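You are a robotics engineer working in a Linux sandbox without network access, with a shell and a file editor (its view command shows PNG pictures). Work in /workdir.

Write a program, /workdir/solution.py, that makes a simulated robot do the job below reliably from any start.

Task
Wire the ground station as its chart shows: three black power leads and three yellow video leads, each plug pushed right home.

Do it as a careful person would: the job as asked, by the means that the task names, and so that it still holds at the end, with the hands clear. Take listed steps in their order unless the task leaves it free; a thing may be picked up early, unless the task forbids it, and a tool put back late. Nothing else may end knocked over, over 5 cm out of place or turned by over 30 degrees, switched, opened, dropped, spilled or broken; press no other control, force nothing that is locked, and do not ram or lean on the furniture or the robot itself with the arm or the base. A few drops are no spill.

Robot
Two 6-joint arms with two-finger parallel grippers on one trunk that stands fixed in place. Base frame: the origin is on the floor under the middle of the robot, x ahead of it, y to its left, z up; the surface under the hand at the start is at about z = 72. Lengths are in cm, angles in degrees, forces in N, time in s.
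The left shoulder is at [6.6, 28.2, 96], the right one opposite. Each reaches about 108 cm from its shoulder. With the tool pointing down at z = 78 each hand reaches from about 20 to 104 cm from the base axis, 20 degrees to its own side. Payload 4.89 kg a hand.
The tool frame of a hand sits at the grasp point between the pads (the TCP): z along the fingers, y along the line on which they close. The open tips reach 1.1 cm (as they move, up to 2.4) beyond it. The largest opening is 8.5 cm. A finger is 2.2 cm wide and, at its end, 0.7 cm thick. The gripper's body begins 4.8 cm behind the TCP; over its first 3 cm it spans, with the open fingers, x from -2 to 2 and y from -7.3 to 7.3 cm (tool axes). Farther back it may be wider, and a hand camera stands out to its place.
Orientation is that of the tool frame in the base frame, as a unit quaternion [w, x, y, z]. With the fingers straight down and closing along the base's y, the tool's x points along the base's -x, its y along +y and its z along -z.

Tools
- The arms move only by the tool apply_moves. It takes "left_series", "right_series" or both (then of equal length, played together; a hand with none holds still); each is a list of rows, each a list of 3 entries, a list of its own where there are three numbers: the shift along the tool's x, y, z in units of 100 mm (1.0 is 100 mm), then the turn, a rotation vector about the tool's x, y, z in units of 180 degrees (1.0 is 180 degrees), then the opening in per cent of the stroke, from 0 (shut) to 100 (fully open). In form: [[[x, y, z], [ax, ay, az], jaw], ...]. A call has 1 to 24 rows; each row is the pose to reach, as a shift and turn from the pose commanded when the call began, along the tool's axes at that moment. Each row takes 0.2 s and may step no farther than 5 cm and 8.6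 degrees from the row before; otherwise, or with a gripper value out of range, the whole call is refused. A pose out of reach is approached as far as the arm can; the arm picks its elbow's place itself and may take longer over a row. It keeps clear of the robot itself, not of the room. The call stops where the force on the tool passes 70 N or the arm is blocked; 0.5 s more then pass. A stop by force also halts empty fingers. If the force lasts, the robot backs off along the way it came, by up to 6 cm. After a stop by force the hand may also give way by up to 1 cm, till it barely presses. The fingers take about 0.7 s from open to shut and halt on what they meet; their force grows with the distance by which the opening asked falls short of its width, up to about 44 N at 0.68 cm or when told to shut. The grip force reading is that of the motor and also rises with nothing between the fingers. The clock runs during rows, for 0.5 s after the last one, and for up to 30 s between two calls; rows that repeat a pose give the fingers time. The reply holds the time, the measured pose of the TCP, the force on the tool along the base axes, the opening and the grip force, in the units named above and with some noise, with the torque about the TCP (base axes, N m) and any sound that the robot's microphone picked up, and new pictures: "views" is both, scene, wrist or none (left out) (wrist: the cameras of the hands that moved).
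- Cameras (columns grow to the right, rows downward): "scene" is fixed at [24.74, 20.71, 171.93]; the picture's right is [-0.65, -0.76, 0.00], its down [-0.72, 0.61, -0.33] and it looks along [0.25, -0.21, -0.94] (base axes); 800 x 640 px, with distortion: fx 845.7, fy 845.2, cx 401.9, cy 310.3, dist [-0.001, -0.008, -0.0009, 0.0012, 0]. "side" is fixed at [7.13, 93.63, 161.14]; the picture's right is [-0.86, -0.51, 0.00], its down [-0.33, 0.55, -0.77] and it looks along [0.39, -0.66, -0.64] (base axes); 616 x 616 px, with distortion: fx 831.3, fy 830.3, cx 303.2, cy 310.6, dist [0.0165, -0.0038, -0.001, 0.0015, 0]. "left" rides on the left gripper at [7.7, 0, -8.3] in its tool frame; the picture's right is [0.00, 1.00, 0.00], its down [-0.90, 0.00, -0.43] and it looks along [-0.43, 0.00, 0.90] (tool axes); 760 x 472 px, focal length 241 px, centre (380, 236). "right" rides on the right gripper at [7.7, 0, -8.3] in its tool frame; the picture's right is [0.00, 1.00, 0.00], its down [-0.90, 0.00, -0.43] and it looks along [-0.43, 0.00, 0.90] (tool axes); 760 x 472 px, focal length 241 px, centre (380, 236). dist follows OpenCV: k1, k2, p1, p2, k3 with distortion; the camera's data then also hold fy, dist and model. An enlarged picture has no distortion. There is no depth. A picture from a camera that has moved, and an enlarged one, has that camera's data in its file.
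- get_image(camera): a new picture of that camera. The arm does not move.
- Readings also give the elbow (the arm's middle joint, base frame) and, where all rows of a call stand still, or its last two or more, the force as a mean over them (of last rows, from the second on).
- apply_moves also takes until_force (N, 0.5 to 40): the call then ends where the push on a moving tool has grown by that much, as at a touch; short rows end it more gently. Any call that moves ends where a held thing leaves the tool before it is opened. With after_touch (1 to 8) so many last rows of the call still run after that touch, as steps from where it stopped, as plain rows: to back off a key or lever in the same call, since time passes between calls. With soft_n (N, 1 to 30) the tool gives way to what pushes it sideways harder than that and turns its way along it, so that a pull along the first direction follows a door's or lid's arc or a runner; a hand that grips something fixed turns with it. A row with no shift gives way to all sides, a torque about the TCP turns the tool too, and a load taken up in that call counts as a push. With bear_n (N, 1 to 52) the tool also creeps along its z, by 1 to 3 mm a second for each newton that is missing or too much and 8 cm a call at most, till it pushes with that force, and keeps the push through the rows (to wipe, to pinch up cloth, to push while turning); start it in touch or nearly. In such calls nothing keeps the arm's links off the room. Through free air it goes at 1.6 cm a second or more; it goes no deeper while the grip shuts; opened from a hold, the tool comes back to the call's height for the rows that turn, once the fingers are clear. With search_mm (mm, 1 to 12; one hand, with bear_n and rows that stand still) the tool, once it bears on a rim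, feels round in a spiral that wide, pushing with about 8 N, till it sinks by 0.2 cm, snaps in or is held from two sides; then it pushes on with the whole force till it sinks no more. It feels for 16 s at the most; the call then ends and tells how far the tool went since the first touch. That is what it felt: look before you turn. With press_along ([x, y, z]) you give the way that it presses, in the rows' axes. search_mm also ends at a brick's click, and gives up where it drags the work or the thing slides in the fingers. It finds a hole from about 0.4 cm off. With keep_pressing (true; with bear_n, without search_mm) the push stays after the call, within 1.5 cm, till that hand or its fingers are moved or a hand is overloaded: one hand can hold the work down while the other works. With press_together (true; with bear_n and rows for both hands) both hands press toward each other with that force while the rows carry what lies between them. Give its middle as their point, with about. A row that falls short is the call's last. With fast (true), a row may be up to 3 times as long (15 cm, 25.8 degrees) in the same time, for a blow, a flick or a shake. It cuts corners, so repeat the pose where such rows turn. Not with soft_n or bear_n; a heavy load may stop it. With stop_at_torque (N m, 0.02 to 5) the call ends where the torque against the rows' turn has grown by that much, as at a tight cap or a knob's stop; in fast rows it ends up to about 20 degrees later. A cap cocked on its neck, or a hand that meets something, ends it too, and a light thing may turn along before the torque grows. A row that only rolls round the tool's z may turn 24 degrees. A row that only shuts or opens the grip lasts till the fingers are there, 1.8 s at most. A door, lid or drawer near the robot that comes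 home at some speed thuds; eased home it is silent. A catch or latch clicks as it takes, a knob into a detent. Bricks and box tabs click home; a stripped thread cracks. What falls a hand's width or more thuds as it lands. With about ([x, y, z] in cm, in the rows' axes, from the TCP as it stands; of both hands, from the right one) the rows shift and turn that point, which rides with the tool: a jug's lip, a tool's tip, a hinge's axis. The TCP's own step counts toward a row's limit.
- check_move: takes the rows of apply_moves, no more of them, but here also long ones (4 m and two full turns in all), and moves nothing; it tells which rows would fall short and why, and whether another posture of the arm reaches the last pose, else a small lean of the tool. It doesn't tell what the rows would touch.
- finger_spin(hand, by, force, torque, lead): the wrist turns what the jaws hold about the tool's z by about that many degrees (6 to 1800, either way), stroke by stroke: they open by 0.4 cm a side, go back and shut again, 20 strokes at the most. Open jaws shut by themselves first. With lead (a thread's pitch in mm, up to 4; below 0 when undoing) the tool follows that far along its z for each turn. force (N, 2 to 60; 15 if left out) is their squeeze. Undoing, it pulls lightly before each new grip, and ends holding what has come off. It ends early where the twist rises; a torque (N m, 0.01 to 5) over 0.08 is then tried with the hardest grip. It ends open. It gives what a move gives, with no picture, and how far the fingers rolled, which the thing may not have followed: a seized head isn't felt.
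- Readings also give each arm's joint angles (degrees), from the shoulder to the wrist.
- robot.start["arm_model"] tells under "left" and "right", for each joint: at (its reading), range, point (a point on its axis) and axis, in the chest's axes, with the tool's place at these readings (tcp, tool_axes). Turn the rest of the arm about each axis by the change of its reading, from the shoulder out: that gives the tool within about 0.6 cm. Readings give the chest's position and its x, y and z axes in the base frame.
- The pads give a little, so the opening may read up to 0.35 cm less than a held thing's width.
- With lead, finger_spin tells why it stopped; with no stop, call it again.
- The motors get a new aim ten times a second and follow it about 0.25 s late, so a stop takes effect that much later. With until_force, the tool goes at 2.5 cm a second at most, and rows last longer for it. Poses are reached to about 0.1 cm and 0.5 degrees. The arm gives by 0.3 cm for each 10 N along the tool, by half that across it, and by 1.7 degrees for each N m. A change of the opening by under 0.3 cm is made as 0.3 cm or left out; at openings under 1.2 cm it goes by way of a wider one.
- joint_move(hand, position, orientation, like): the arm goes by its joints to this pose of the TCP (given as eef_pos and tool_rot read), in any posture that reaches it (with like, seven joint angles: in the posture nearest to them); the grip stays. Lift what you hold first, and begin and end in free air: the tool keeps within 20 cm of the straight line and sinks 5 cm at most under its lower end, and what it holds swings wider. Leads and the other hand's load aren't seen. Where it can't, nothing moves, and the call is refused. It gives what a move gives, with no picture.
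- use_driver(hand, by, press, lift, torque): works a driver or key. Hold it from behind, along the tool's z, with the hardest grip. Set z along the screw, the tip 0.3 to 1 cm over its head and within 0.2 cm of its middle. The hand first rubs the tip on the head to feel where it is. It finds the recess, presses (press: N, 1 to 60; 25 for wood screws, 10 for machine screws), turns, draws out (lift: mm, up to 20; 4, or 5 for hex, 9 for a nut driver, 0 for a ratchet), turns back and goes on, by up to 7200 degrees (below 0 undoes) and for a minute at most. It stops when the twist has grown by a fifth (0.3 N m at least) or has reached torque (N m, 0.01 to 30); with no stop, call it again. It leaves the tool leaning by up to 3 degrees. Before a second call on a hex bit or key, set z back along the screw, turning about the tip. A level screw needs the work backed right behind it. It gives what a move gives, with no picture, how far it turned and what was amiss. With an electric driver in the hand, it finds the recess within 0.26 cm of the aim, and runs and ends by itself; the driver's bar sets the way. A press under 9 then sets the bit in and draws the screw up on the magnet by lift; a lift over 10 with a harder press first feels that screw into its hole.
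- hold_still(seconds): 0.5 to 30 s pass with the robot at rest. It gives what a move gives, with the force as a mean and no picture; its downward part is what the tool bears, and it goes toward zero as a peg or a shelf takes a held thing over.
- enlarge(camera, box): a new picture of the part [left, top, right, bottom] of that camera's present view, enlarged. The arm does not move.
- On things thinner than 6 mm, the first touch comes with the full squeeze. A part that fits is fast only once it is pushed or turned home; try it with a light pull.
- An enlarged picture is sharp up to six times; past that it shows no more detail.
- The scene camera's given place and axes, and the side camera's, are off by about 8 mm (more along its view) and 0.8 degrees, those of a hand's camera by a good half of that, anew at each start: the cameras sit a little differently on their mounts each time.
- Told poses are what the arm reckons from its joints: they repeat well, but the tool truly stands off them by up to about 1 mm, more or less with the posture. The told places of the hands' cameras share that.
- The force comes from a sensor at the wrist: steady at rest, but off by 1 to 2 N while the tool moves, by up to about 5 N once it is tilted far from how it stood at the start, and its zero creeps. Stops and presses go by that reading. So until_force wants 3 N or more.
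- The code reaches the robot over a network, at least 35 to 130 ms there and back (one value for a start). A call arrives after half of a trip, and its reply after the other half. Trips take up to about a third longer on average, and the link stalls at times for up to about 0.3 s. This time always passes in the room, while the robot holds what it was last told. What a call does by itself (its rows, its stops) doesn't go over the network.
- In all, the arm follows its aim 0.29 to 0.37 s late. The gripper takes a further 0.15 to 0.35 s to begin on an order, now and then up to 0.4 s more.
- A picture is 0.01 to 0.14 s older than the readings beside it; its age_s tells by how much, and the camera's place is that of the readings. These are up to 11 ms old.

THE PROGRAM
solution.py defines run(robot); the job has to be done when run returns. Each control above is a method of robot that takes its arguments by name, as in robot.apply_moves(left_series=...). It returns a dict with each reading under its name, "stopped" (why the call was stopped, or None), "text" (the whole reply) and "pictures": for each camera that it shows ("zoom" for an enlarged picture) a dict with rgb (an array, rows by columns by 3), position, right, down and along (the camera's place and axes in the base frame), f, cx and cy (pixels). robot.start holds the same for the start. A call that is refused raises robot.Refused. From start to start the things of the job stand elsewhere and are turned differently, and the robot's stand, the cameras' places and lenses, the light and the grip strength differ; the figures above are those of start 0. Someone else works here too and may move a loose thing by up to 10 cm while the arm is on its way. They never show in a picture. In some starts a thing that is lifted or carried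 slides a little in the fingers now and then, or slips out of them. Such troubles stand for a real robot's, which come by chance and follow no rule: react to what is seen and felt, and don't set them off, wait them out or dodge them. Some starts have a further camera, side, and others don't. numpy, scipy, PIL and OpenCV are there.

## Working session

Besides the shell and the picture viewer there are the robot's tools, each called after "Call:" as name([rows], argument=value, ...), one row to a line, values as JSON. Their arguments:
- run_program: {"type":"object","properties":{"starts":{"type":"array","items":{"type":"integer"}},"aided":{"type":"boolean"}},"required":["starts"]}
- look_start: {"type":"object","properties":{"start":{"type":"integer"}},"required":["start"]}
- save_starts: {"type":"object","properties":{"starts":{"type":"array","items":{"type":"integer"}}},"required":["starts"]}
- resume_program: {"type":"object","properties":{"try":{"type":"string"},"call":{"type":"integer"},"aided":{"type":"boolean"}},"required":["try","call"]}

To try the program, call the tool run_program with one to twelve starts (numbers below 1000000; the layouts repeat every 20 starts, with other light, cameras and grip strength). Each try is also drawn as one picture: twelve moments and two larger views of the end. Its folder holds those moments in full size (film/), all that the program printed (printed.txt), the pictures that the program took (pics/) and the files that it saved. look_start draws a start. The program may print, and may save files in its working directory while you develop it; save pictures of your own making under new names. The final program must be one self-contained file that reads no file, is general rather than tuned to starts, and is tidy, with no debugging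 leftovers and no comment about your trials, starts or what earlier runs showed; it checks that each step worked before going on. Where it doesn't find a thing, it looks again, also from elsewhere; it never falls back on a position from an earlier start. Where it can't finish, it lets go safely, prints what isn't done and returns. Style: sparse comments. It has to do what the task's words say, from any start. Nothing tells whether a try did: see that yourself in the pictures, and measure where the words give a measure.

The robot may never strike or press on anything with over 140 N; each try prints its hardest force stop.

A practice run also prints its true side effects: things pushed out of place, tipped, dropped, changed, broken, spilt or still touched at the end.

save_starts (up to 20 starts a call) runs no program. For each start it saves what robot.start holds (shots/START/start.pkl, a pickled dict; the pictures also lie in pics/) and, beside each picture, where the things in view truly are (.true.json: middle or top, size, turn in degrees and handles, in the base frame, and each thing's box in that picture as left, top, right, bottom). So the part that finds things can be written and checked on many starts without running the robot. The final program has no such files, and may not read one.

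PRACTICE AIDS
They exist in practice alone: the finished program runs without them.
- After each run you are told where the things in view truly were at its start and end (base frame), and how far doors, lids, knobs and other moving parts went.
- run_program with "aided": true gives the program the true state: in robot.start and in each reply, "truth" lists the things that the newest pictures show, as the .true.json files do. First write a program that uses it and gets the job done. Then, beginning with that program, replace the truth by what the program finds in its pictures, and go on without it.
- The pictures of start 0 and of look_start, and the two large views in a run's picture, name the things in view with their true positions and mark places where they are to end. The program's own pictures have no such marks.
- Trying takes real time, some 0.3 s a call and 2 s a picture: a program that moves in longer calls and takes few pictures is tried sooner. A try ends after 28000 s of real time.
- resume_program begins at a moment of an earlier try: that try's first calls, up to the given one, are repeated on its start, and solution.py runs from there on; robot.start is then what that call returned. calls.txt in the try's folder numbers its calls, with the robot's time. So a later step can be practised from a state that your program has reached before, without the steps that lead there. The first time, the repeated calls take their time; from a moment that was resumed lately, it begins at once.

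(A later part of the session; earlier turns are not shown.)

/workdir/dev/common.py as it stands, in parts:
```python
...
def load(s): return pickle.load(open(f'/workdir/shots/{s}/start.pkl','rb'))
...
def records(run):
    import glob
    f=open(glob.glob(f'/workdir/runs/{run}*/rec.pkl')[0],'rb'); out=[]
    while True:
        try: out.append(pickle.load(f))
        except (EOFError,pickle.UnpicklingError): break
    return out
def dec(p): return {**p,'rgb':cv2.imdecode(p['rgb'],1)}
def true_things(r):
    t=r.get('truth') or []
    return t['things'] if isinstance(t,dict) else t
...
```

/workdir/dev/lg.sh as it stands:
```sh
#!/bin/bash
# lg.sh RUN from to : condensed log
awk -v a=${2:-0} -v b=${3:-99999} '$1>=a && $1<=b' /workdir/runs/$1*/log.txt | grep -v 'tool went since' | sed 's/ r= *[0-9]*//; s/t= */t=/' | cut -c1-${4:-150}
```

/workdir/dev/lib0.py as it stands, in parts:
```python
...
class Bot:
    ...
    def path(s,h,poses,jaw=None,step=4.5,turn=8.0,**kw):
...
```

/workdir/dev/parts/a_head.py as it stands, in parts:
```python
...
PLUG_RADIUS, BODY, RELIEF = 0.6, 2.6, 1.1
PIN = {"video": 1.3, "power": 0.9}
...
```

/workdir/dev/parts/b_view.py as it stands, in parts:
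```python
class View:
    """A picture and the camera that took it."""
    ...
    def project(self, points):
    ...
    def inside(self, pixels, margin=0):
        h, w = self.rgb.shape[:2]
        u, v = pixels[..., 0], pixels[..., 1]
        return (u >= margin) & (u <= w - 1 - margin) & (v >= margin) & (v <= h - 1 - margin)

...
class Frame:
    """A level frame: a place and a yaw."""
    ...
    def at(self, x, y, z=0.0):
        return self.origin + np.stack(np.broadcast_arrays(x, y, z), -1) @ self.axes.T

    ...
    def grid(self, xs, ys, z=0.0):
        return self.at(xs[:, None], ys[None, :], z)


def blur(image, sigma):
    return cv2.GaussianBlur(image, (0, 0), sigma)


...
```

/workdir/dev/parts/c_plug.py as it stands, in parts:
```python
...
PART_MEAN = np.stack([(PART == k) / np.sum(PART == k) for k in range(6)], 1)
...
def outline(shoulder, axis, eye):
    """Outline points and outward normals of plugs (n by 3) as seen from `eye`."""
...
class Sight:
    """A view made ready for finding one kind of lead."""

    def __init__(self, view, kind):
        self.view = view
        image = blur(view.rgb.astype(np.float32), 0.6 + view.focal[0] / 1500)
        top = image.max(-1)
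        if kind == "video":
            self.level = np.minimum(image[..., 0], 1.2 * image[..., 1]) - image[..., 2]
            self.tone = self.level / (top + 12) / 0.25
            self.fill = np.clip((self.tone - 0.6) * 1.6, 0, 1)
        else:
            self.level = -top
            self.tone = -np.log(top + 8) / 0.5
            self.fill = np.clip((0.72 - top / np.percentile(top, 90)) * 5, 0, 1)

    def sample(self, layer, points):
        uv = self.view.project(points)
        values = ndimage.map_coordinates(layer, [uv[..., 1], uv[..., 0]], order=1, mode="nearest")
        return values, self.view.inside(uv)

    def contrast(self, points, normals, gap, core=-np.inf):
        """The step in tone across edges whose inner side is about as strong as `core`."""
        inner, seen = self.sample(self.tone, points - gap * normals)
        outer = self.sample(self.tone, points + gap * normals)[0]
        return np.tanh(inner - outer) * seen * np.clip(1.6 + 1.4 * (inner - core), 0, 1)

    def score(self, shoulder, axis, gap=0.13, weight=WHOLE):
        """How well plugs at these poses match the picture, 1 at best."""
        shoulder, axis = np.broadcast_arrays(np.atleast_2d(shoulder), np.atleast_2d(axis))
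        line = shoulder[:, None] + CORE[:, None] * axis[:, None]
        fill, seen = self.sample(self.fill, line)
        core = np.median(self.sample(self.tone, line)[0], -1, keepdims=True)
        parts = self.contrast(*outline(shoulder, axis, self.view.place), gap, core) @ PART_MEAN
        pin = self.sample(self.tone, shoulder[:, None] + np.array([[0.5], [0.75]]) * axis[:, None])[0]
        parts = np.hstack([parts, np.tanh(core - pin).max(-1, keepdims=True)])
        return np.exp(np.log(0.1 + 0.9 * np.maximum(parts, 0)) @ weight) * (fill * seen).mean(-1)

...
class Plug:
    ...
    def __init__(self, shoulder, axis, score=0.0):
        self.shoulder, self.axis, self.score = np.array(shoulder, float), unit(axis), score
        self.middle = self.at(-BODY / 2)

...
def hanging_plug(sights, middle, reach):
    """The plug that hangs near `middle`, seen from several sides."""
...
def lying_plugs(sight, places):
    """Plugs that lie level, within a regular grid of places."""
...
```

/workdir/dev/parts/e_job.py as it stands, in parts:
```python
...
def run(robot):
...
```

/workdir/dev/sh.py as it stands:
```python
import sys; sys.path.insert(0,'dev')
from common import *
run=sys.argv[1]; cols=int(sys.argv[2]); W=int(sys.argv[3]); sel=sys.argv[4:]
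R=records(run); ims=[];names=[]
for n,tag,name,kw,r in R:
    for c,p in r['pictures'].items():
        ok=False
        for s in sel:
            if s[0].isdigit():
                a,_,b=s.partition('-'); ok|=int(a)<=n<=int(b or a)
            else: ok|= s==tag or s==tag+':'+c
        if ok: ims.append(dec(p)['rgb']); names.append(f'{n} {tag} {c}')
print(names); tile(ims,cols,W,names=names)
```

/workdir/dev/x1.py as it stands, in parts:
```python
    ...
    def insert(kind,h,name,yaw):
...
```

```bash
cd /workdir && dev/lg.sh 012_start2 29 50 200; dev/lg.sh 012_start2 136 228 200;  dev/lg.sh 012_start2 660 720 200; echo; dev/lg.sh 012_start5 505 660 200
```

```text
  29 t=63 LEAD video blue VIDEO IN A
  32 t=74 table ((-0.27, 0.54, [-8.19 1.29]), (-0.85, 0.72, [-5.13 2.12]))
  34 t=78 table ((-0.08, 0.51, [-22.09 -6.14]), (-0.10, 0.65, [-8.25 1.08]), (-0.14, 0.55, [-13.24 -14.06]), (-0.35, 0.59, [-16.63 -13.55]))
  36 t=85    [choose_plug] left hand out of reach, approached as far as the arm can: row 1 (row 1: joint 3 at its end (1 is at the should
  37 t=85 table ((0.22, 0.67, [-8.26 1.09]), (-0.10, 0.54, [-12.97 -13.92]), (-0.24, 0.46, [-21.77 -6.11]), (-0.77, 0.76, [-5.00 2.10]))
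  40 t=94 table ((0.17, 0.73, [-8.22 0.81]), (-1.37, 0.57, [-4.91 1.33]))
  43 t=102 table ((0.27, 0.76, [-8.40 1.46]), (-0.82, 0.96, [-5.12 2.26]))
  47 t=107 picked left [-8.55 1.37 -2.85] 1.24
 136 t=262 TROUBLE advance the hanging plug could not be taken
 142 t=280 table ((0.72, 0.89, [-15.97 -17.06]), (-0.11, 0.57, [-13.00 -13.98]), (-0.26, 0.50, [-22.22 -6.12]), (-0.31, 0.50, [-14.39 13.63]))
 146 t=296 table ((0.64, 0.95, [-16.10 -16.78]))
 149 t=310    [pick] left hand out of reach, approached as far as the arm can: row 9 (row 9: joint 6 at its end (1 is at the should
 150 t=311    [pick] left hand out of reach, approached as far as the arm can: row 2 (row 2: joint 6 at its end (1 is at the should
 150 t=311 TROUBLE advance the left hand fell short of its goal
 155 t=325 table ((0.48, 0.85, [-15.98 -17.13]), (-0.13, 0.56, [-13.00 -14.04]), (-0.40, 0.45, [-14.38 13.61]))
 157 t=329 table ((-0.03, 0.60, [-13.08 -14.14]), (-0.26, 0.60, [-16.15 -17.31]), (-0.47, 0.45, [-16.81 -13.53]))
 160 t=336 table ((0.46, 0.86, [-15.91 -16.85]), (0.11, 0.53, [-19.94 -15.50]), (-0.14, 0.52, [-21.91 -5.44]), (-0.15, 0.56, [-12.82 -13.92]))
 163 t=346 table ()
 167 t=362 table ((0.37, 0.96, [-16.11 -16.79]), (0.18, 0.68, [-12.91 -13.86]))
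 170 t=376    [pick] left hand out of reach, approached as far as the arm can: row 8 (row 8: joint 6 at its end (1 is at the should
 171 t=376    [pick] left hand out of reach, approached as far as the arm can: row 2 (row 2: joint 6 at its end (1 is at the should
 171 t=376 TROUBLE advance the left hand fell short of its goal
 176 t=391 table ((0.23, 0.86, [-15.97 -17.08]), (-0.02, 0.61, [-12.99 -13.99]), (-0.26, 0.51, [-22.22 -6.14]), (-0.33, 0.51, [-14.37 13.62]))
 178 t=394 table ((-0.07, 0.58, [-13.08 -14.12]), (-0.46, 0.60, [-16.09 -17.38]))
 181 t=402 table ((0.23, 0.83, [-15.88 -16.90]), (0.08, 0.52, [-19.94 -15.49]), (-0.13, 0.56, [-12.81 -13.90]), (-0.31, 0.50, [-16.57 -13.55]))
 184 t=411 table ()
 188 t=428 table ((0.11, 0.96, [-16.09 -16.81]), (-0.34, 0.47, [-12.86 -14.81]))
 191 t=441    [pick] left hand out of reach, approached as far as the arm can: row 9 (row 9: joint 6 at its end (1 is at the should
 192 t=442    [pick] left hand out of reach, approached as far as the arm can: row 2 (row 2: joint 6 at its end (1 is at the should
 192 t=442 TROUBLE advance the left hand fell short of its goal
 197 t=457 table ((-0.02, 0.47, [-17.18 -13.39]), (-0.02, 0.87, [-15.99 -17.09]), (-0.09, 0.58, [-13.02 -13.98]), (-0.27, 0.51, [-14.37 13.67]))
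 199 t=460 table ((-0.01, 0.61, [-13.11 -14.13]), (-0.43, 0.48, [-16.81 -13.53]), (-0.74, 0.56, [-16.12 -17.33]))
 202 t=467 table ((0.21, 0.56, [-19.94 -15.39]), (-0.00, 0.79, [-15.86 -16.86]), (-0.13, 0.56, [-12.80 -13.90]), (-0.31, 0.48, [-16.57 -13.51]))
 205 t=477 table ()
 209 t=491 table ((-0.09, 0.95, [-16.11 -16.64]), (-0.32, 0.56, [-16.73 -13.29]))
 209 t=491 TROUBLE advance the plug is not where it was seen
 215 t=512 table ((0.05, 0.49, [-13.60 -14.00]), (-0.01, 0.87, [-16.01 -17.09]), (-0.38, 0.47, [-14.41 13.58]))
 217 t=517 table ((-0.00, 0.60, [-13.08 -14.08]), (-0.73, 0.58, [-16.10 -17.28]))
 220 t=524 table ((0.00, 0.83, [-15.92 -16.85]), (-0.06, 0.59, [-12.84 -14.00]), (-0.13, 0.53, [-19.99 -15.45]), (-0.27, 0.52, [-16.56 -13.54]))
 223 t=534 table ()
 226 t=544 table ((-0.07, 0.92, [-15.99 -16.99]), (-0.23, 0.52, [-13.08 -13.87]), (-0.28, 0.60, [-16.61 -13.32]))
 662 t=1428 hanging left [-18.70 -0.14 1.52] [0.14 -0.01 -0.99] (0.96, 0.81, 0.81)
 664 t=1430 close [0.03 0.04 -0.11] [0.81] [0.01 0.02 -0.01] 0.80
 667 t=1433 grasp left [-0.26 -0.03 -0.45] 0.64 1.21
 676 t=1446 hanging left [-18.73 -0.31 1.51] [0.15 -0.02 -0.99] (0.95, 0.81, 0.86)
 678 t=1449 close [-0.08 -0.03 -0.06] [0.78] [-0.01 0.01 -0.02] 0.78
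 681 t=1452 grasp left [-0.26 0.01 -0.45] 0.60 1.21
 690 t=1465 hanging left [-18.70 -0.41 1.54] [0.15 -0.02 -0.99] (0.95, 0.79, 0.85)
 692 t=1468 close [-0.05 -0.02 -0.06] [0.78] [-0.02 0.02 -0.05] 0.78
 695 t=1471 grasp left [-0.24 -0.11 -0.41] 0.58 1.21
 704 t=1484 hanging left [-18.73 -0.53 1.53] [0.15 -0.03 -0.99] (0.95, 0.79, 0.86)
 706 t=1487 close [0.03 0.04 -0.04] [0.80] [0.01 0.03 -0.04] 0.79
 709 t=1489 grasp left [-0.23 -0.10 -0.41] 0.60 1.21
 718 t=1503 hanging left [-18.77 -0.57 1.53] [0.15 -0.02 -0.99] (0.95, 0.81, 0.85)
 720 t=1506 close [-0.05 0.02 0.04] [0.83] [0.02 0.03 -0.02] 0.79

 505 t=1013 hanging right [-15.39 -0.71 1.42] [-0.05 -0.01 -1.00] (0.92, 0.91, 0.95)
 507 t=1015 close [0.02 -0.05 -0.03] [0.80] [0.01 -0.00 0.00] 0.79
 510 t=1018 grasp right [-0.00 0.03 -0.01] 0.99 1.23
 516 t=1031 grasp right [0.00 -0.05 0.00] 0.73 1.23
 516 t=1031 socket hub 5 V [-0.03 0.01 0.00]
 518 t=1037 pushed [0.11 0.03 -0.10] True
 521 t=1039 gap hub 5 V -0.04
 526 t=1055 grasp left [-0.24 0.11 -0.42] 0.62 1.19
 526 t=1055 TROUBLE advance the plug did not go into blue 5 V
 534 t=1077    [draw_out] heard: pop
 546 t=1101 hanging left [-15.53 0.21 2.33] [-0.33 -0.16 -0.93] (0.75, 0.92, 0.77)
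 548 t=1104 close [0.04 -0.02 0.02] [0.83] [-0.02 0.01 -0.03] 0.81
 551 t=1107 grasp left [-0.01 0.01 -0.01] 0.84 1.23
 557 t=1120 grasp right [0.04 -0.03 0.07] 0.92 1.19
 557 t=1120 socket hub 5 V [-0.01 0.04 0.00]
 559 t=1128 pushed [0.10 0.01 -0.12] True
 562 t=1130 gap hub 5 V -0.04
 567 t=1146 grasp left [0.04 -0.05 0.07] 0.99 1.23
 567 t=1146 socket blue 5 V [-0.01 -0.01 0.00]
 569 t=1154 pushed [0.09 -0.04 -0.16] True
 572 t=1156 gap blue 5 V -0.02
 575 t=1164 LEAD power red 9 V hub 9 V
 578 t=1174 table ((0.99, 0.80, [-20.91 4.92]), (0.70, 0.75, [-15.46 11.64]), (0.21, 0.48, [-23.84 6.37]), (0.04, 0.55, [-17.94 11.83]))
 581 t=1182 table ((0.99, 0.83, [-24.37 5.17]), (0.97, 0.82, [-20.92 4.90]))
 585 t=1189 picked right [-20.92 4.90 -2.80] 1.23
 586 t=1194    [hand_over] heard: thud, thud, thud
 596 t=1220 hanging left [-15.09 1.04 1.00] [-0.02 -0.01 -1.00] (0.98, 0.95, 0.92)
 598 t=1222 close [-0.08 0.05 0.00] [0.88] [0.00 0.00 0.00] 0.88
 601 t=1225 grasp left [0.05 -0.00 0.09] 0.99 1.19
 612 t=1245 hanging right [-14.55 -0.10 2.21] [-0.17 0.00 -0.98] (0.96, 0.94, 0.91)
 614 t=1248 close [0.02 -0.02 0.07] [0.83] [-0.02 0.01 -0.00] 0.82
 617 t=1250 grasp right [-0.02 0.01 -0.04] 0.99 1.23
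 623 t=1264 grasp right [-0.01 -0.05 -0.01] 0.87 1.23
 623 t=1264 socket hub 9 V [-0.04 0.00 0.00]
 625 t=1270 pushed [0.11 0.03 -0.09] True
 628 t=1272 gap hub 9 V -0.02
 633 t=1287 grasp left [0.07 -0.04 0.12] 0.94 1.19
 633 t=1287 socket red 9 V [0.01 0.01 0.00]
 635 t=1293 pushed [0.18 -0.04 -0.09] True
 638 t=1296 gap red 9 V -0.02
 640 t=1302 LEAD power hub 12 V monitor 12 V
 643 t=1311 table ()
 645 t=1315 table ((0.18, 0.48, [-29.13 -7.20]))
 646 t=1321    [choose_plug] right hand out of reach, approached as far as the arm can: row 22 (row 22: joint 3 at its end (1 is at the sho
 647 t=1322    [choose_plug] right hand out of reach, approached as far as the arm can: row 1 (row 1: joint 3 at its end (1 is at the shoul
 647 t=1322 TROUBLE advance the right hand fell short of its goal
 650 t=1326 table ()
 652 t=1330 table ((0.03, 0.46, [-28.81 -12.08]))
 653 t=1336    [choose_plug] right hand out of reach, approached as far as the arm can: row 22 (row 22: joint 3 at its end (1 is at the sho
 654 t=1337    [choose_plug] right hand out of reach, approached as far as the arm can: row 1 (row 1: joint 3 at its end (1 is at the shoul
 654 t=1337 TROUBLE advance the right hand fell short of its goal
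 657 t=1341 table ()
 659 t=1345 table ()
 660 t=1351    [choose_plug] right hand out of reach, approached as far as the arm can: row 22 (row 22: joint 3 at its end (1 is at the sho
```

```bash
cd /workdir && python dev/sh.py 012_start2 4 480 32-58 139-146 660-666
```

```text
['32 choose_plug zoom', '34 choose_plug zoom', '37 choose_plug zoom', '40 choose_plug zoom', '43 look_closer zoom', '54 watch zoom', '56 watch zoom', '58 watch zoom', '142 choose_plug zoom', '146 look_closer zoom', '660 watch zoom', '662 watch zoom', '664 close_on zoom']
```

View /workdir/dev/m0.png

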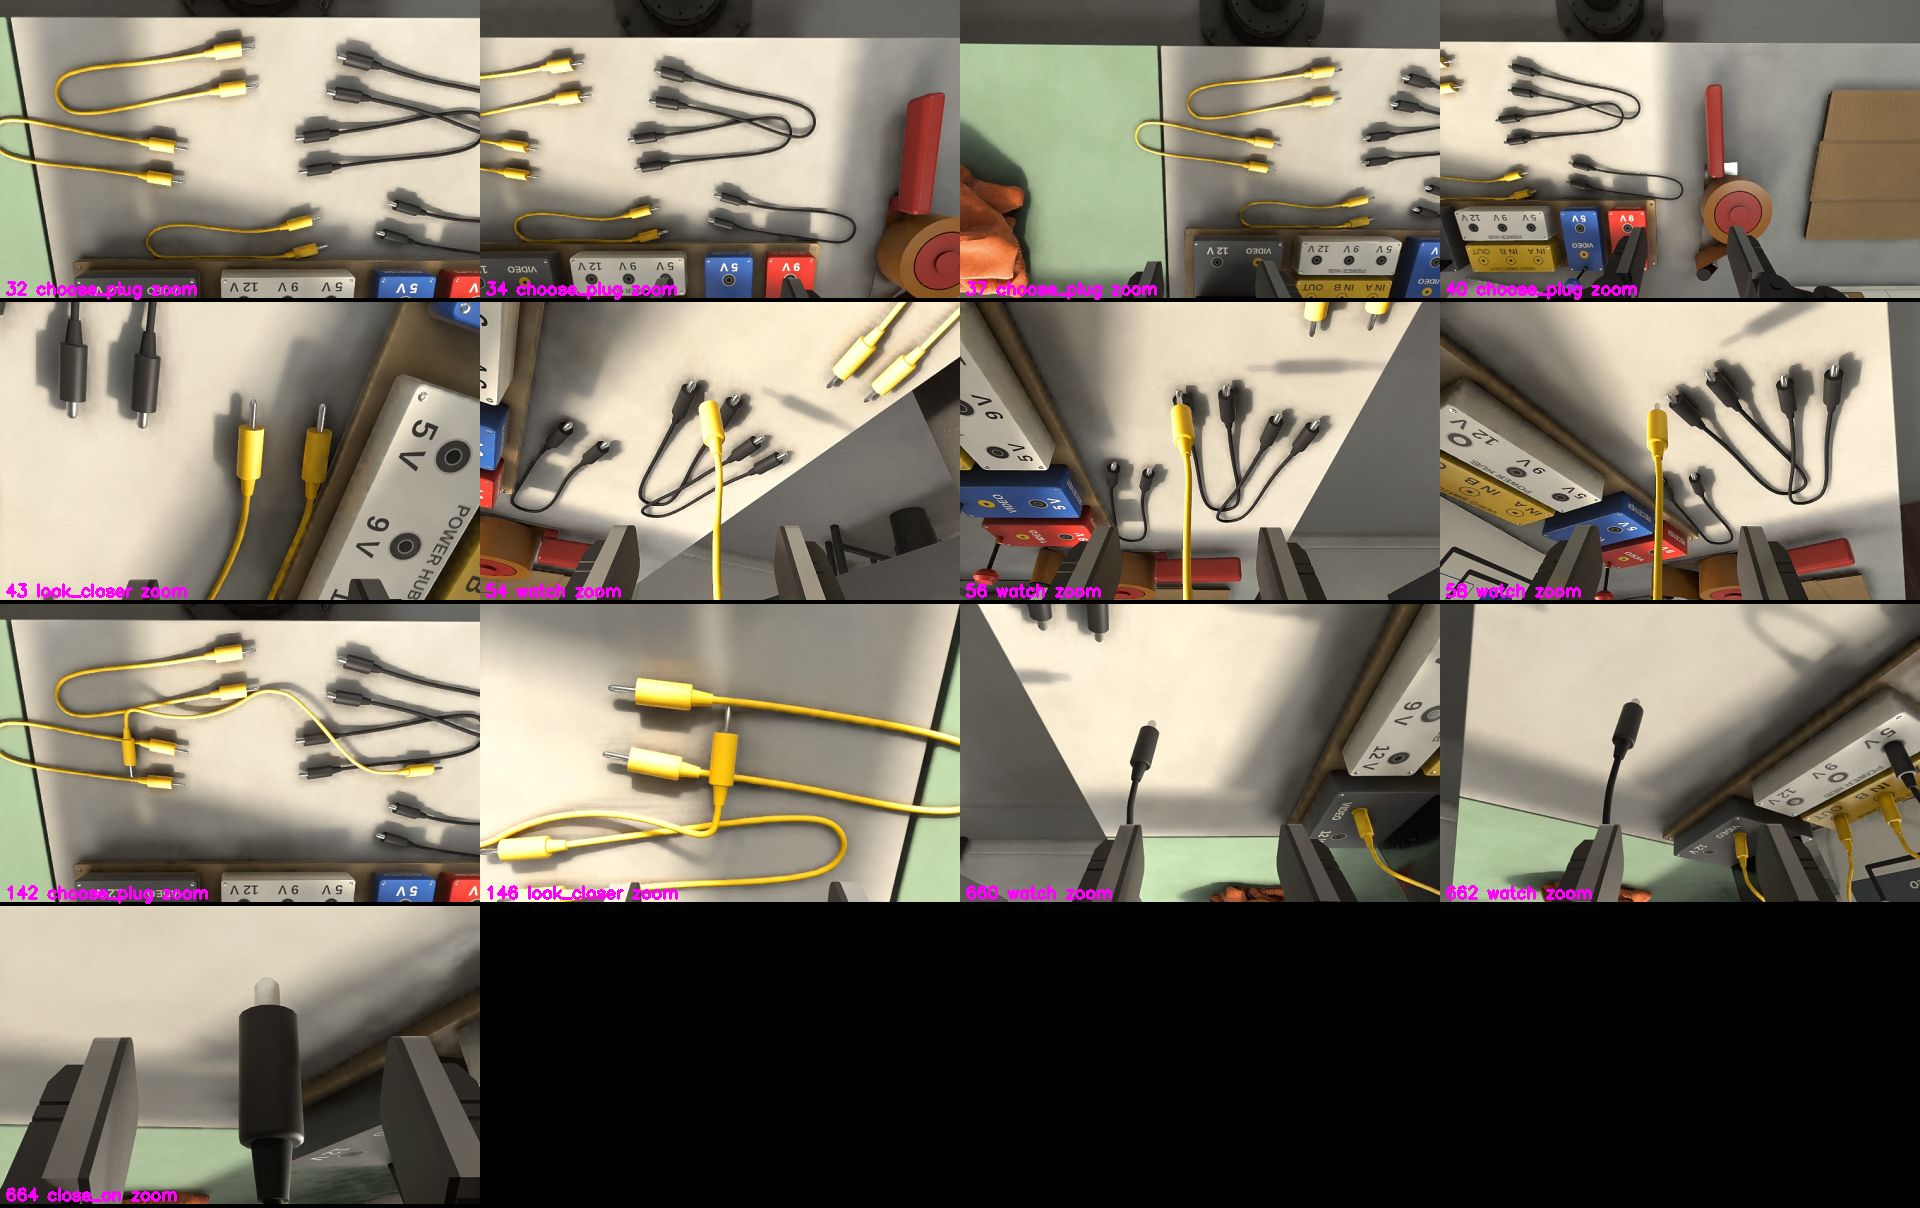

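```bash
cd /workdir && python dev/sh.py 012_start5 3 620 432 435 578 581 526 510 && cp dev/m0.png dev/m1.png && python dev/sh.py 012_start2 3 620 667 681 516 && python -c "
import cv2,numpy as np
cv2.imwrite('dev/m0.png',np.vstack([cv2.imread('dev/m1.png'),cv2.imread('dev/m0.png')]))"; python - <<'EOF'
import sys; sys.path.insert(0,'/workdir/dev')
from common import *
R=records('012_start5')
for n,tag,name,kw,r in R:
    if n in(578,581,585,586,587,592) and not name.startswith('note'):
        print(n,tag,r.get('right_eef_pos'),r.get('right_force'),[(t['name'],t['centre']) for t in true_things(r) if 'power' in t['name']])
EOF
```

```text
['432 choose_plug zoom', '435 look_closer zoom', '510 close_on zoom', '526 seat zoom', '578 choose_plug zoom', '581 look_closer zoom']
['667 close_on zoom', '681 close_on zoom']
578 choose_plug None None [('power lead', [50.6, 19.5, 72.3]), ('power plug', [46.0, 9.8, 72.6]), ('power plug', [49.5, 9.5, 72.6]), ('power lead', [55.9, 26.3, 72.3]), ('power plug', [52.9, 16.3, 72.6]), ('power plug', [55.0, 16.2, 72.6]), ('power lead', [73.1, 13.3, 86.1]), ('power plug', [70.4, 9.3, 76.8]), ('power plug', [70.6, 17.5, 76.8])]
581 look_closer None None [('power lead', [50.6, 19.5, 72.3]), ('power plug', [46.0, 9.8, 72.6]), ('power plug', [49.5, 9.5, 72.6]), ('power lead', [55.9, 26.3, 72.3]), ('power plug', [52.9, 16.3, 72.6]), ('power plug', [55.0, 16.2, 72.6]), ('power lead', [73.1, 13.3, 86.1]), ('power plug', [70.4, 9.3, 76.8]), ('power plug', [70.6, 17.5, 76.8])]
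585 pick [49.46, 9.35, 74.74] [0.3, 0.7, 1.0] [('power lead', [50.6, 19.5, 72.3]), ('power plug', [46.0, 9.8, 72.6]), ('power plug', [49.5, 9.5, 72.6]), ('power lead', [55.9, 26.3, 72.3]), ('power plug', [52.9, 16.3, 72.6]), ('power plug', [55.0, 16.2, 72.6]), ('power lead', [73.1, 13.3, 86.1]), ('power plug', [70.4, 9.3, 76.8]), ('power plug', [70.6, 17.5, 76.8])]
586 hand_over [49.3, 9.24, 117.54] [0.7, 0.9, -0.2] [('power lead', [53.3, 16.9, 101.3]), ('power plug', [55.1, 20.9, 83.5]), ('power plug', [49.3, 9.4, 115.4]), ('power lead', [36.7, 5.7, 0.8]), ('power plug', [25.6, 11.0, 3.5]), ('power plug', [42.4, 17.6, 0.6]), ('power lead', [73.1, 13.3, 86.1]), ('power plug', [70.4, 9.3, 76.8]), ('power plug', [70.6, 17.5, 76.8])]
587 hand_over [52.64, -0.19, 113.08] [0.1, 0.3, 0.3] [('power lead', [55.6, 5.8, 96.3]), ('power plug', [54.4, 7.9, 78.2]), ('power plug', [52.7, -0.1, 111.0]), ('power lead', [36.5, 5.7, 0.4]), ('power plug', [25.4, 11.7, 0.7]), ('power plug', [42.5, 17.6, 0.6]), ('power lead', [73.1, 13.3, 86.1]), ('power plug', [70.4, 9.3, 76.8]), ('power plug', [70.6, 17.5, 76.8])]
592 watch None None [('power lead', [56.0, 4.8, 96.2]), ('power plug', [55.2, 5.5, 77.9]), ('power plug', [52.7, -0.1, 110.9]), ('power lead', [36.5, 5.7, 0.4]), ('power plug', [25.4, 11.7, 0.7]), ('power plug', [42.5, 17.6, 0.6]), ('power lead', [73.1, 13.3, 86.1]), ('power plug', [70.4, 9.3, 76.8]), ('power plug', [70.6, 17.5, 76.8])]
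```

View /workdir/dev/m0.png

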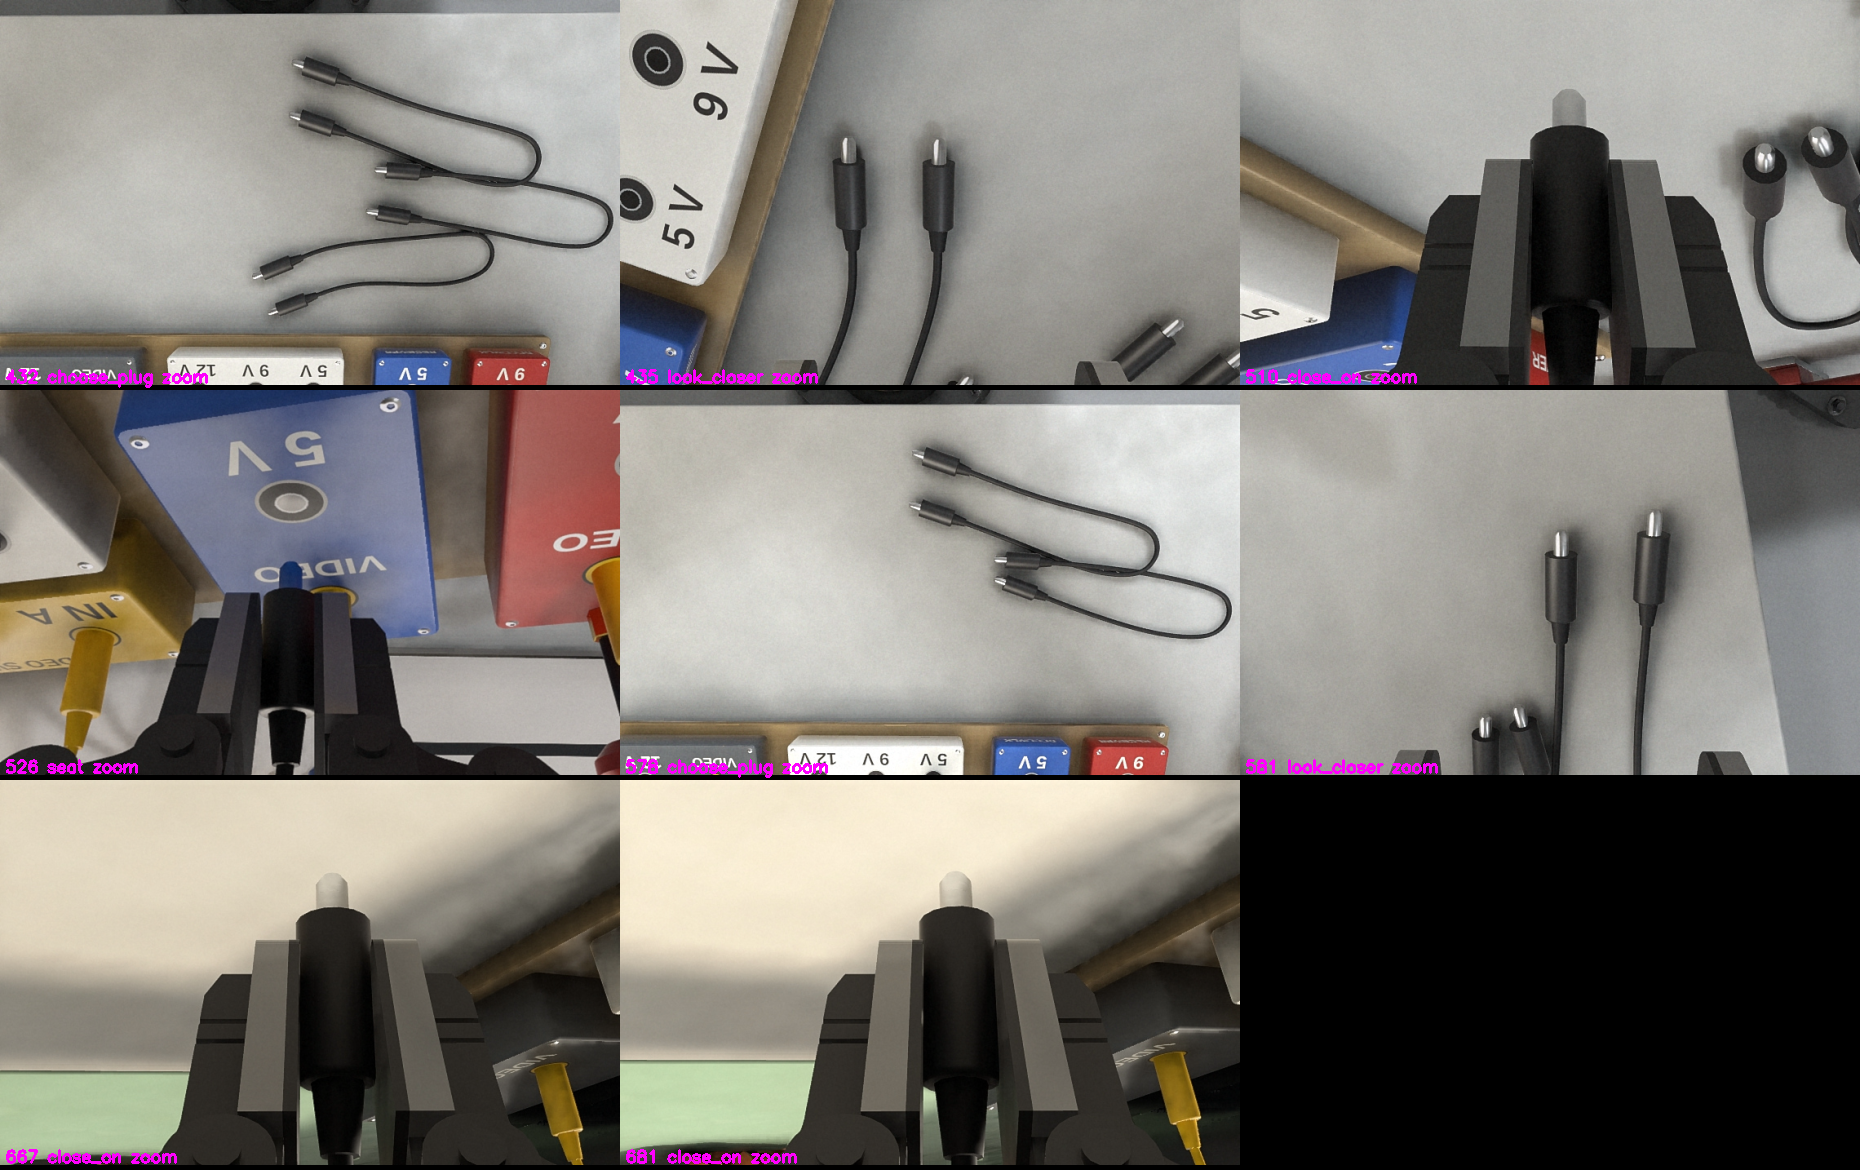

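```bash
cd /workdir && python - <<'EOF'
import sys; sys.path.insert(0,'/workdir/dev')
from common import *
s=load(2)
for h in('left','right'):
    m=s['arm_model'][h]; print(h, m if h=='left' else [j['range'] for j in m['joints']] if isinstance(m,dict) and 'joints' in m else '')
for run,ns in(('012_start2',(35,36,145,148,149,150)),('012_start5',(644,646,647)),('012_start3',(317,318,320,322,323,324,327,329,330))):
    for n,tag,name,kw,r in records(run):
        if n in ns and name=='apply_moves':
            print(run,n,tag,[(h,r[h+'_eef_pos'],r[h+'_joint angles']) for h in('left','right') if h+'_series' in kw or run[-1]=='3'],[l for l in r['text'].split('\n') if 'reach' in l])
EOF
```

```text
left {'at': [3.31, 19.78, 0.0, 83.11, 102.85, 89.73, 3.17], 'range': [[-170.0, 170.0], [-95.0, 112.0], [0.0, 0.0], [2.0, 164.0], [-66.0, 273.0], [-170.0, 170.0], [-175.0, 175.0]], 'point': [[6.0, 42.0, 0.0], [5.2, 28.22, 0.0], [5.2, 28.22, 0.0], [20.32, 40.47, 39.99], [58.47, 38.27, 31.25], [57.73, 25.59, 31.25], [67.71, 24.96, 21.24]], 'axis': [[0.0, 0.0, -1.0], [0.0577, 0.9983, 0.0], [0.0, 0.0, 0.0], [0.0577, 0.9983, 0.0], [-0.0577, -0.9983, 0.0], [0.9983, -0.0577, -0.0007], [0.0009, 0.0047, 1.0]], 'slides': [False, False, False, False, False, False, False], 'tcp': [67.69, 24.9, 7.04], 'tool_axes': [[-1.0, 0.0024, 0.0009], [0.0024, 1.0, -0.0047], [-0.0009, -0.0047, -1.0]]}
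right 
012_start2 35 choose_plug [('left', [62.65, -21.22, 97.53], [37.3, 65.3, 0.0, 11.4, 68.8, 83.9, 37.4])] []
012_start2 36 choose_plug [('left', [62.56, -21.94, 97.56], [37.7, 69.7, 0.0, 2.5, 64.5, 83.8, 37.8])] ['left hand out of reach, approached as far as the arm can: row 1 (row 1: joint 3 at its end (1 is at the shoulder); short by 0.5 cm and 0.0 degrees)']
012_start2 145 look_closer [('left', [54.17, -17.43, 86.92], [40.8, 43.8, 0.0, 69.6, 113.1, 89.6, -137.4])] []
012_start2 148 pick [('left', [54.03, -17.31, 81.41], [41.0, 46.9, 0.0, 72.8, 119.8, 90.3, 136.9])] []
012_start2 149 pick [('left', [54.16, -17.09, 80.57], [40.7, 47.2, 0.0, 73.7, 121.4, 89.9, 175.5])] ['left hand out of reach, approached as far as the arm can: row 9 (row 9: joint 6 at its end (1 is at the shoulder); short by 0.2 cm and 7.0 degrees)']
012_start2 150 pick [('left', [54.29, -16.94, 80.47], [40.4, 47.3, 0.0, 73.6, 121.2, 89.5, 175.2])] ['left hand out of reach, approached as far as the arm can: row 2 (row 2: joint 6 at its end (1 is at the shoulder); short by 0.5 cm and 6.0 degrees)']
012_start5 644 choose_plug [('right', [62.45, -7.67, 97.5], [18.5, 29.1, 0.0, 75.8, 95.5, 87.1, 18.0])] []
012_start5 646 choose_plug [('right', [62.38, 22.02, 97.46], [37.8, 70.4, 0.0, 1.1, 63.6, 83.8, 37.6])] ['right hand out of reach, approached as far as the arm can: row 22 (row 22: joint 3 at its end (1 is at the shoulder); short by 0.7 cm and 0.0 degrees)']
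012_start5 647 choose_plug [('right', [62.26, 22.24, 97.5], [37.9, 70.4, 0.0, 1.1, 63.8, 83.7, 37.7])] ['right hand out of reach, approached as far as the arm can: row 1 (row 1: joint 3 at its end (1 is at the shoulder); short by 0.9 cm and 0.0 degrees)']
012_start3 318 present [('left', [37.78, -5.93, 121.14], [43.0, 10.0, 0.0, 69.0, 79.2, 90.1, -18.4]), ('right', [37.92, -14.9, 88.15], [6.8, -5.0, 0.0, 150.9, 164.9, 66.3, -49.7])] []
012_start3 322 watch [('left', [37.78, -5.93, 121.14], [43.0, 10.0, 0.0, 69.0, 79.2, 90.1, -18.4]), ('right', [39.81, -18.35, 91.41], [-24.9, -1.7, 0.0, 150.1, 107.8, 23.0, -163.2])] []
012_start3 324 watch [('left', [37.79, -5.93, 121.13], [43.0, 10.0, 0.0, 69.1, 79.2, 90.1, -18.4]), ('right', [38.46, -17.99, 91.08], [-27.6, -4.9, 0.0, 158.9, 121.0, 18.9, -142.8])] ["right hand out of reach, approached as far as the arm can: row 4 (row 4: the arm would meet the robot's body; short by 0.4 cm and 4.0 degrees)"]
012_start3 327 park [('left', [37.77, -5.93, 121.13], [43.0, 10.0, 0.0, 69.1, 79.2, 90.1, -18.4]), ('right', [38.38, -20.53, 94.35], [-33.1, -24.0, 0.0, 158.8, 108.7, 23.0, -135.7])] ["right hand out of reach, approached as far as the arm can: row 1 (row 1: the arm would meet the robot's body; short by 2.7 cm and 8.0 degrees)"]
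012_start3 329 park [('left', [37.77, -5.93, 121.13], [43.0, 10.0, 0.0, 69.1, 79.2, 90.1, -18.4]), ('right', [38.38, -20.53, 94.35], [-33.1, -24.0, 0.0, 158.8, 108.7, 23.0, -135.7])] ["right hand out of reach, approached as far as the arm can: row 22 (row 22: the arm would meet the robot's body; short by 1.4 cm and 4.0 degrees)"]
012_start3 330 park [('left', [37.77, -5.93, 121.13], [43.0, 10.0, 0.0, 69.1, 79.2, 90.1, -18.4]), ('right', [38.38, -20.53, 94.35], [-33.1, -24.0, 0.0, 158.8, 108.7, 23.0, -135.7])] ["right hand out of reach, approached as far as the arm can: row 1 (row 1: the arm would meet the robot's body; short by 2.6 cm and 8.0 degrees)"]
```

View /workdir/runs/012_start3/film.png

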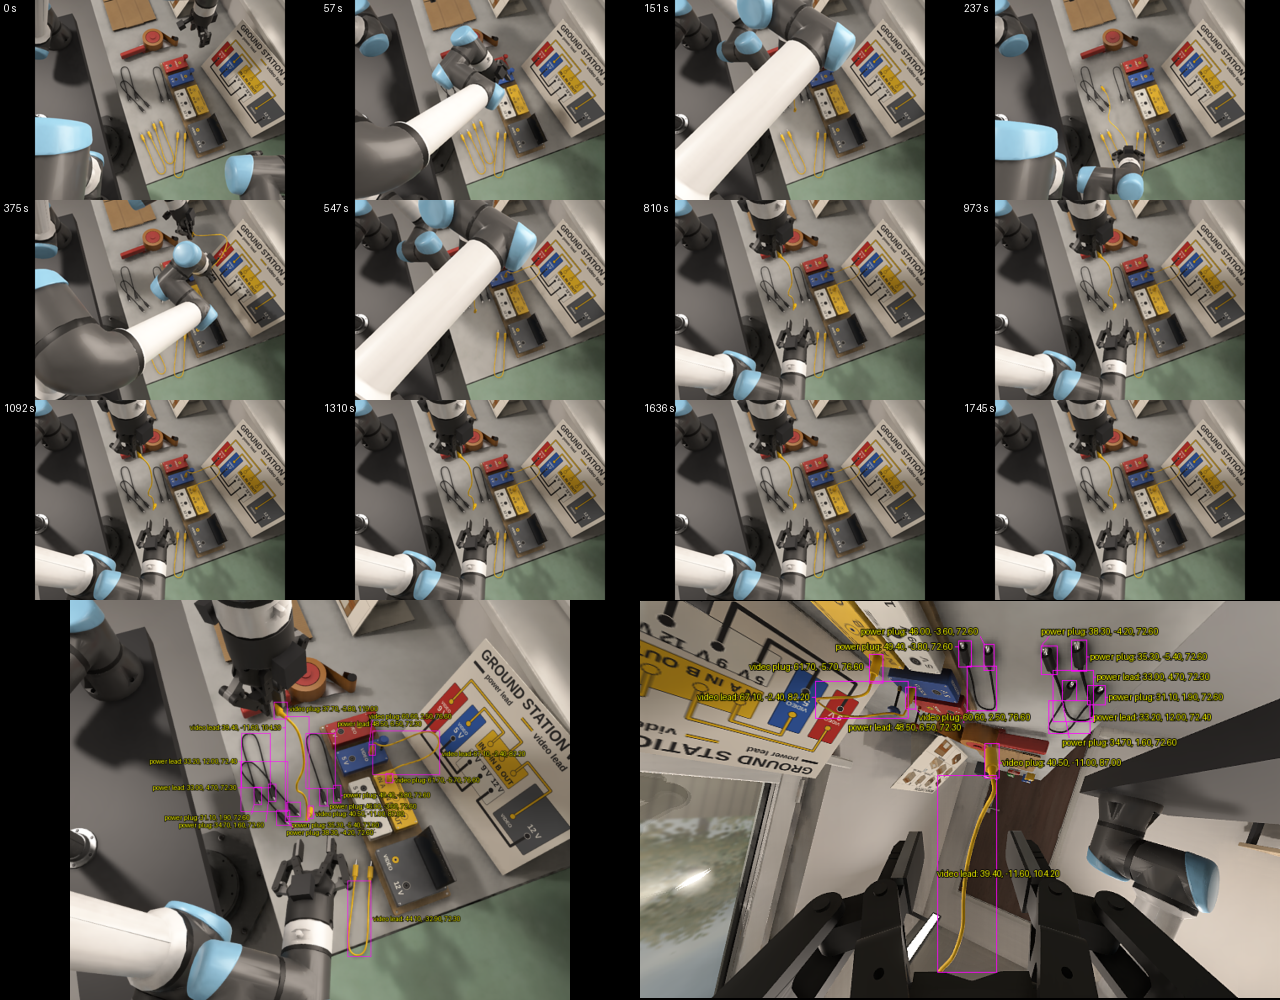

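```bash
cd /workdir && cat > dev/ev.py <<'EOF'
import sys,time,os; sys.path.insert(0,'dev')
from common import *
exec(''.join(open('dev/parts/'+f).read() for f in('a_head.py','b_view.py','c_board.py','c_plug.py','d_arms.py')))
if os.environ.get('PATCH'): exec(open(os.environ['PATCH']).read())
mode=sys.argv[1]
for run in sys.argv[2:]:
    R=records(run); cal=[r[3] for r in R if r[2]=='note:cal'][-1]
    if mode=='lying':
        TP={k:[] for k in PIN};FP={k:[] for k in PIN}; cnt=0
        for i,(n,tag,name,kw,r) in enumerate(R):
            if name=='enlarge' and tag in('choose_plug','pick','look_closer'):
                cnt+=1
                if cnt>9: break
                h=kw['camera']; v=View(dec(r['pictures']['zoom']),cal['mount'][h]); B=Frame(*cal['boards'][h])
                T=true_things(r) or true_things(R[i+1][4])
                for kind in PIN:
                    C=[np.array(t['centre']) for t in T if t['name']==kind+' plug' and t['centre'][2]<73.5]
                    P=lying_plugs(Sight(v,kind),B.grid(np.arange(-28,-5,.2),np.arange(-30,35,.2),-2.8))
                    cs=[p.at(-(BODY+RELIEF-PIN[kind])/2) for p in P]
                    for p,c in zip(P,cs):
                        d=min([np.linalg.norm((c-t)[:2]) for t in C],default=9)
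                        if d<0.6: TP[kind].append(p.score)
                        elif kind=='power' or d<2.5 or len(T)<16: FP[kind].append(p.score)
                    for t in C:
                        q=(t-v.place)@v.axes
                        if v.inside(v.project(t),60) and q[1]<0 and min([np.linalg.norm((c-t)[:2]) for c in cs],default=9)>0.6: TP[kind].append(0)
        for k in PIN: print(run,k,len(TP[k]),np.percentile(TP[k] or [0],[10,25,50,75]).round(2),'miss',TP[k].count(0),'false',np.sort(FP[k])[::-1][:4].round(2))
    if mode=='hang':
        vs=[]; S={k:[] for k in PIN}; D=[]
        for i,(n,tag,name,kw,r) in enumerate(R):
            if tag=='watch' and name=='enlarge': vs.append(View(dec(r['pictures']['zoom']),cal['mount'][kw['camera']])); T=true_things(r)
            if name=='note:hanging' and len(S[kw['kind']])<8:
                k=kw['kind']; ss=[Sight(v,k) for v in vs[-3:]]; p=hanging_plug(ss,kw['middle'],kw['reach'])
                if p is None: S[k].append([0,0,0]); continue
                S[k].append([s.score(p.shoulder,p.axis)[0] for s in ss]); D.append(np.linalg.norm(p.shoulder-kw['shoulder']))
        print(run,{k:(np.round(np.mean(S[k]),2).item(),np.round(np.sort(np.min(S[k],1))[:3],2).tolist()) for k in PIN if S[k]},'moved',np.sort(D)[::-1][:3].round(2))
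EOF
RUNS="010_start0 010_start1 012_start2 012_start3 012_start5 012_start6"
(python dev/ev.py lying $RUNS > /tmp/a.txt & python dev/ev.py hang $RUNS > /tmp/b.txt; wait); cat /tmp/a.txt /tmp/b.txt
python - <<'EOF'
import sys; sys.path.insert(0,'/workdir/dev')
from common import *
R=records('012_start2')
for n,tag,name,kw,r in R:
    if n in(32,54) and name=='enlarge':
        im=dec(r['pictures']['zoom'])['rgb']
        if n==32: print(im[60:100:3,362]); print(im[215:245:3,255])
        else: print(im[185,335:395:4])
EOF
```

```text
010_start0 video 18 [0.59 0.87 0.93 0.95] miss 0 false []
010_start0 power 35 [0.57 0.71 0.8  0.87] miss 2 false [0.54]
010_start1 video 10 [0.68 0.85 0.93 0.94] miss 0 false []
010_start1 power 30 [0.55 0.78 0.89 0.93] miss 3 false [0.65 0.61 0.59]
012_start2 video 26 [0.   0.   0.   0.53] miss 14 false [0.5]
012_start2 power 42 [0.   0.54 0.8  0.85] miss 10 false [0.72 0.72 0.68 0.61]
012_start3 video 21 [0.9  0.92 0.96 0.97] miss 0 false []
012_start3 power 26 [0.65 0.72 0.82 0.88] miss 0 false []
012_start5 video 17 [0.87 0.94 0.96 0.97] miss 0 false []
012_start5 power 30 [0.52 0.8  0.82 0.84] miss 1 false [0.52 0.48 0.47 0.46]
012_start6 video 15 [0.91 0.92 0.93 0.96] miss 0 false []
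012_start6 power 31 [0.75 0.87 0.91 0.92] miss 2 false [0.65]
010_start0 {'video': (0.77, [0.17, 0.58, 0.62]), 'power': (0.72, [0.15, 0.26, 0.48])} moved [0.25 0.21 0.18]
010_start1 {'video': (0.78, [0.24, 0.26, 0.72]), 'power': (0.71, [0.42, 0.51, 0.59])} moved [0.21 0.16 0.16]
012_start2 {'video': (0.69, [0.4, 0.41, 0.42]), 'power': (0.91, [0.85, 0.85, 0.85])} moved [0.05 0.04 0.01]
012_start3 {'video': (0.93, [0.82, 0.83, 0.83])} moved [0.03 0.02 0.  ]
012_start5 {'video': (0.93, [0.76, 0.77, 0.8]), 'power': (0.92, [0.74, 0.85, 0.88])} moved [0.01 0.01 0.01]
012_start6 {'video': (0.88, [0.79, 0.8, 0.82]), 'power': (0.91, [0.8, 0.8, 0.84])} moved [0.27 0.02 0.02]
[[ 70  63  54]
 [ 61  52  43]
 [ 55  40  21]
 [135 100  20]
 [235 184  34]
 [252 238  96]
 [253 254 156]
 [255 255 201]
 [254 254 224]
 [253 254 214]
 [255 253 205]
 [187 163 133]
 [195 177 148]
 [211 190 159]]
[[ 53  47  40]
 [ 52  37  21]
 [146 106  34]
 [181 132  16]
 [250 209  52]
 [253 251 127]
 [253 255 195]
 [251 253 211]
 [255 255 201]
 [196 179 153]]
[[122 114 101]
 [222 207 188]
 [227 208 181]
 [222 210 174]
 [252 253 211]
 [255 254 210]
 [254 254 190]
 [255 254 159]
 [255 255 113]
 [253 221  54]
 [223 168  29]
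 [183 140  43]
 [ 57  44  28]
 [ 65  57  50]
 [ 56  50  45]]
```

```bash
cd /workdir && python - <<'EOF'
p='dev/parts/c_plug.py'; s=open(p).read()
a=s.index('    def __init__(self, view, kind):'); b=s.index('    def sample(self')
s=s[:a]+'''    def __init__(self, view, kind):
        self.view = view
        image = blur(view.rgb.astype(np.float32), 0.6 + view.focal[0] / 1500)
        red, green, blue = np.moveaxis(image, -1, 0)
        top = image.max(-1)
        if kind == "video":
            yellow = np.minimum(red, 1.2 * green) - blue
            glare = np.clip((green - 236) / 15, 0, 1) * np.clip((np.minimum(red, green) - blue - 12) / 20, 0, 1)
            self.level = np.maximum(yellow, 140 * glare)
            self.tone = self.level / (top + 12) / 0.25
            self.fill = np.clip((self.tone - 0.6) * 1.6, 0, 1)
            self.strong = 2.0
        else:
            self.level = -top
            self.tone = -np.log(top + 8) / 0.5
            self.fill = np.clip((0.72 - top / np.percentile(top, 90)) * 5, 0, 1)
            self.strong = -np.log(0.25 * np.percentile(top, 90) + 8) / 0.5

'''+s[b:]
s=s.replace("core = np.median(self.sample(self.tone, line)[0], -1, keepdims=True)\n        parts = self.contrast(*outline(shoulder, axis, self.view.place), gap, core) @ PART_MEAN",
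"core = np.median(self.sample(self.tone, line)[0], -1, keepdims=True)\n        parts = self.contrast(*outline(shoulder, axis, self.view.place), gap, np.minimum(core, self.strong)) @ PART_MEAN")
open(p,'w').write(s)
EOF
RUNS="010_start0 010_start1 012_start2 012_start3 012_start5 012_start6"
(python dev/ev.py lying $RUNS > /tmp/a.txt & python dev/ev.py hang $RUNS > /tmp/b.txt; wait); cat /tmp/a.txt /tmp/b.txt
```

```text
010_start0 video 18 [0.61 0.88 0.93 0.97] miss 0 false []
010_start0 power 35 [0.57 0.71 0.8  0.87] miss 2 false [0.54]
010_start1 video 10 [0.94 0.94 0.96 0.96] miss 0 false []
010_start1 power 30 [0.67 0.78 0.89 0.93] miss 2 false [0.63 0.63]
012_start2 video 26 [0.74 0.78 0.82 0.87] miss 0 false [0.46]
012_start2 power 42 [0.   0.53 0.8  0.85] miss 9 false [0.72 0.72 0.68 0.67]
012_start3 video 21 [0.92 0.96 0.96 0.97] miss 0 false []
012_start3 power 26 [0.65 0.72 0.82 0.88] miss 0 false [0.47]
012_start5 video 17 [0.94 0.95 0.97 0.98] miss 0 false []
012_start5 power 30 [0.52 0.8  0.82 0.84] miss 1 false [0.52 0.48 0.47 0.46]
012_start6 video 15 [0.95 0.96 0.97 0.99] miss 0 false []
012_start6 power 31 [0.75 0.87 0.91 0.92] miss 2 false [0.65 0.45]
010_start0 {'video': (0.78, [0.16, 0.59, 0.64]), 'power': (0.76, [0.23, 0.28, 0.5])} moved [0.25 0.21 0.2 ]
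010_start1 {'video': (0.81, [0.25, 0.28, 0.77]), 'power': (0.77, [0.53, 0.63, 0.65])} moved [0.21 0.16 0.1 ]
012_start2 {'video': (0.92, [0.87, 0.88, 0.88]), 'power': (0.96, [0.93, 0.93, 0.94])} moved [0.1  0.09 0.09]
012_start3 {'video': (0.93, [0.82, 0.83, 0.83])} moved [0.09 0.02 0.  ]
012_start5 {'video': (0.93, [0.77, 0.8, 0.81]), 'power': (0.94, [0.77, 0.91, 0.92])} moved [0.17 0.03 0.02]
012_start6 {'video': (0.89, [0.79, 0.8, 0.82]), 'power': (0.94, [0.82, 0.84, 0.87])} moved [0.27 0.04 0.02]
```

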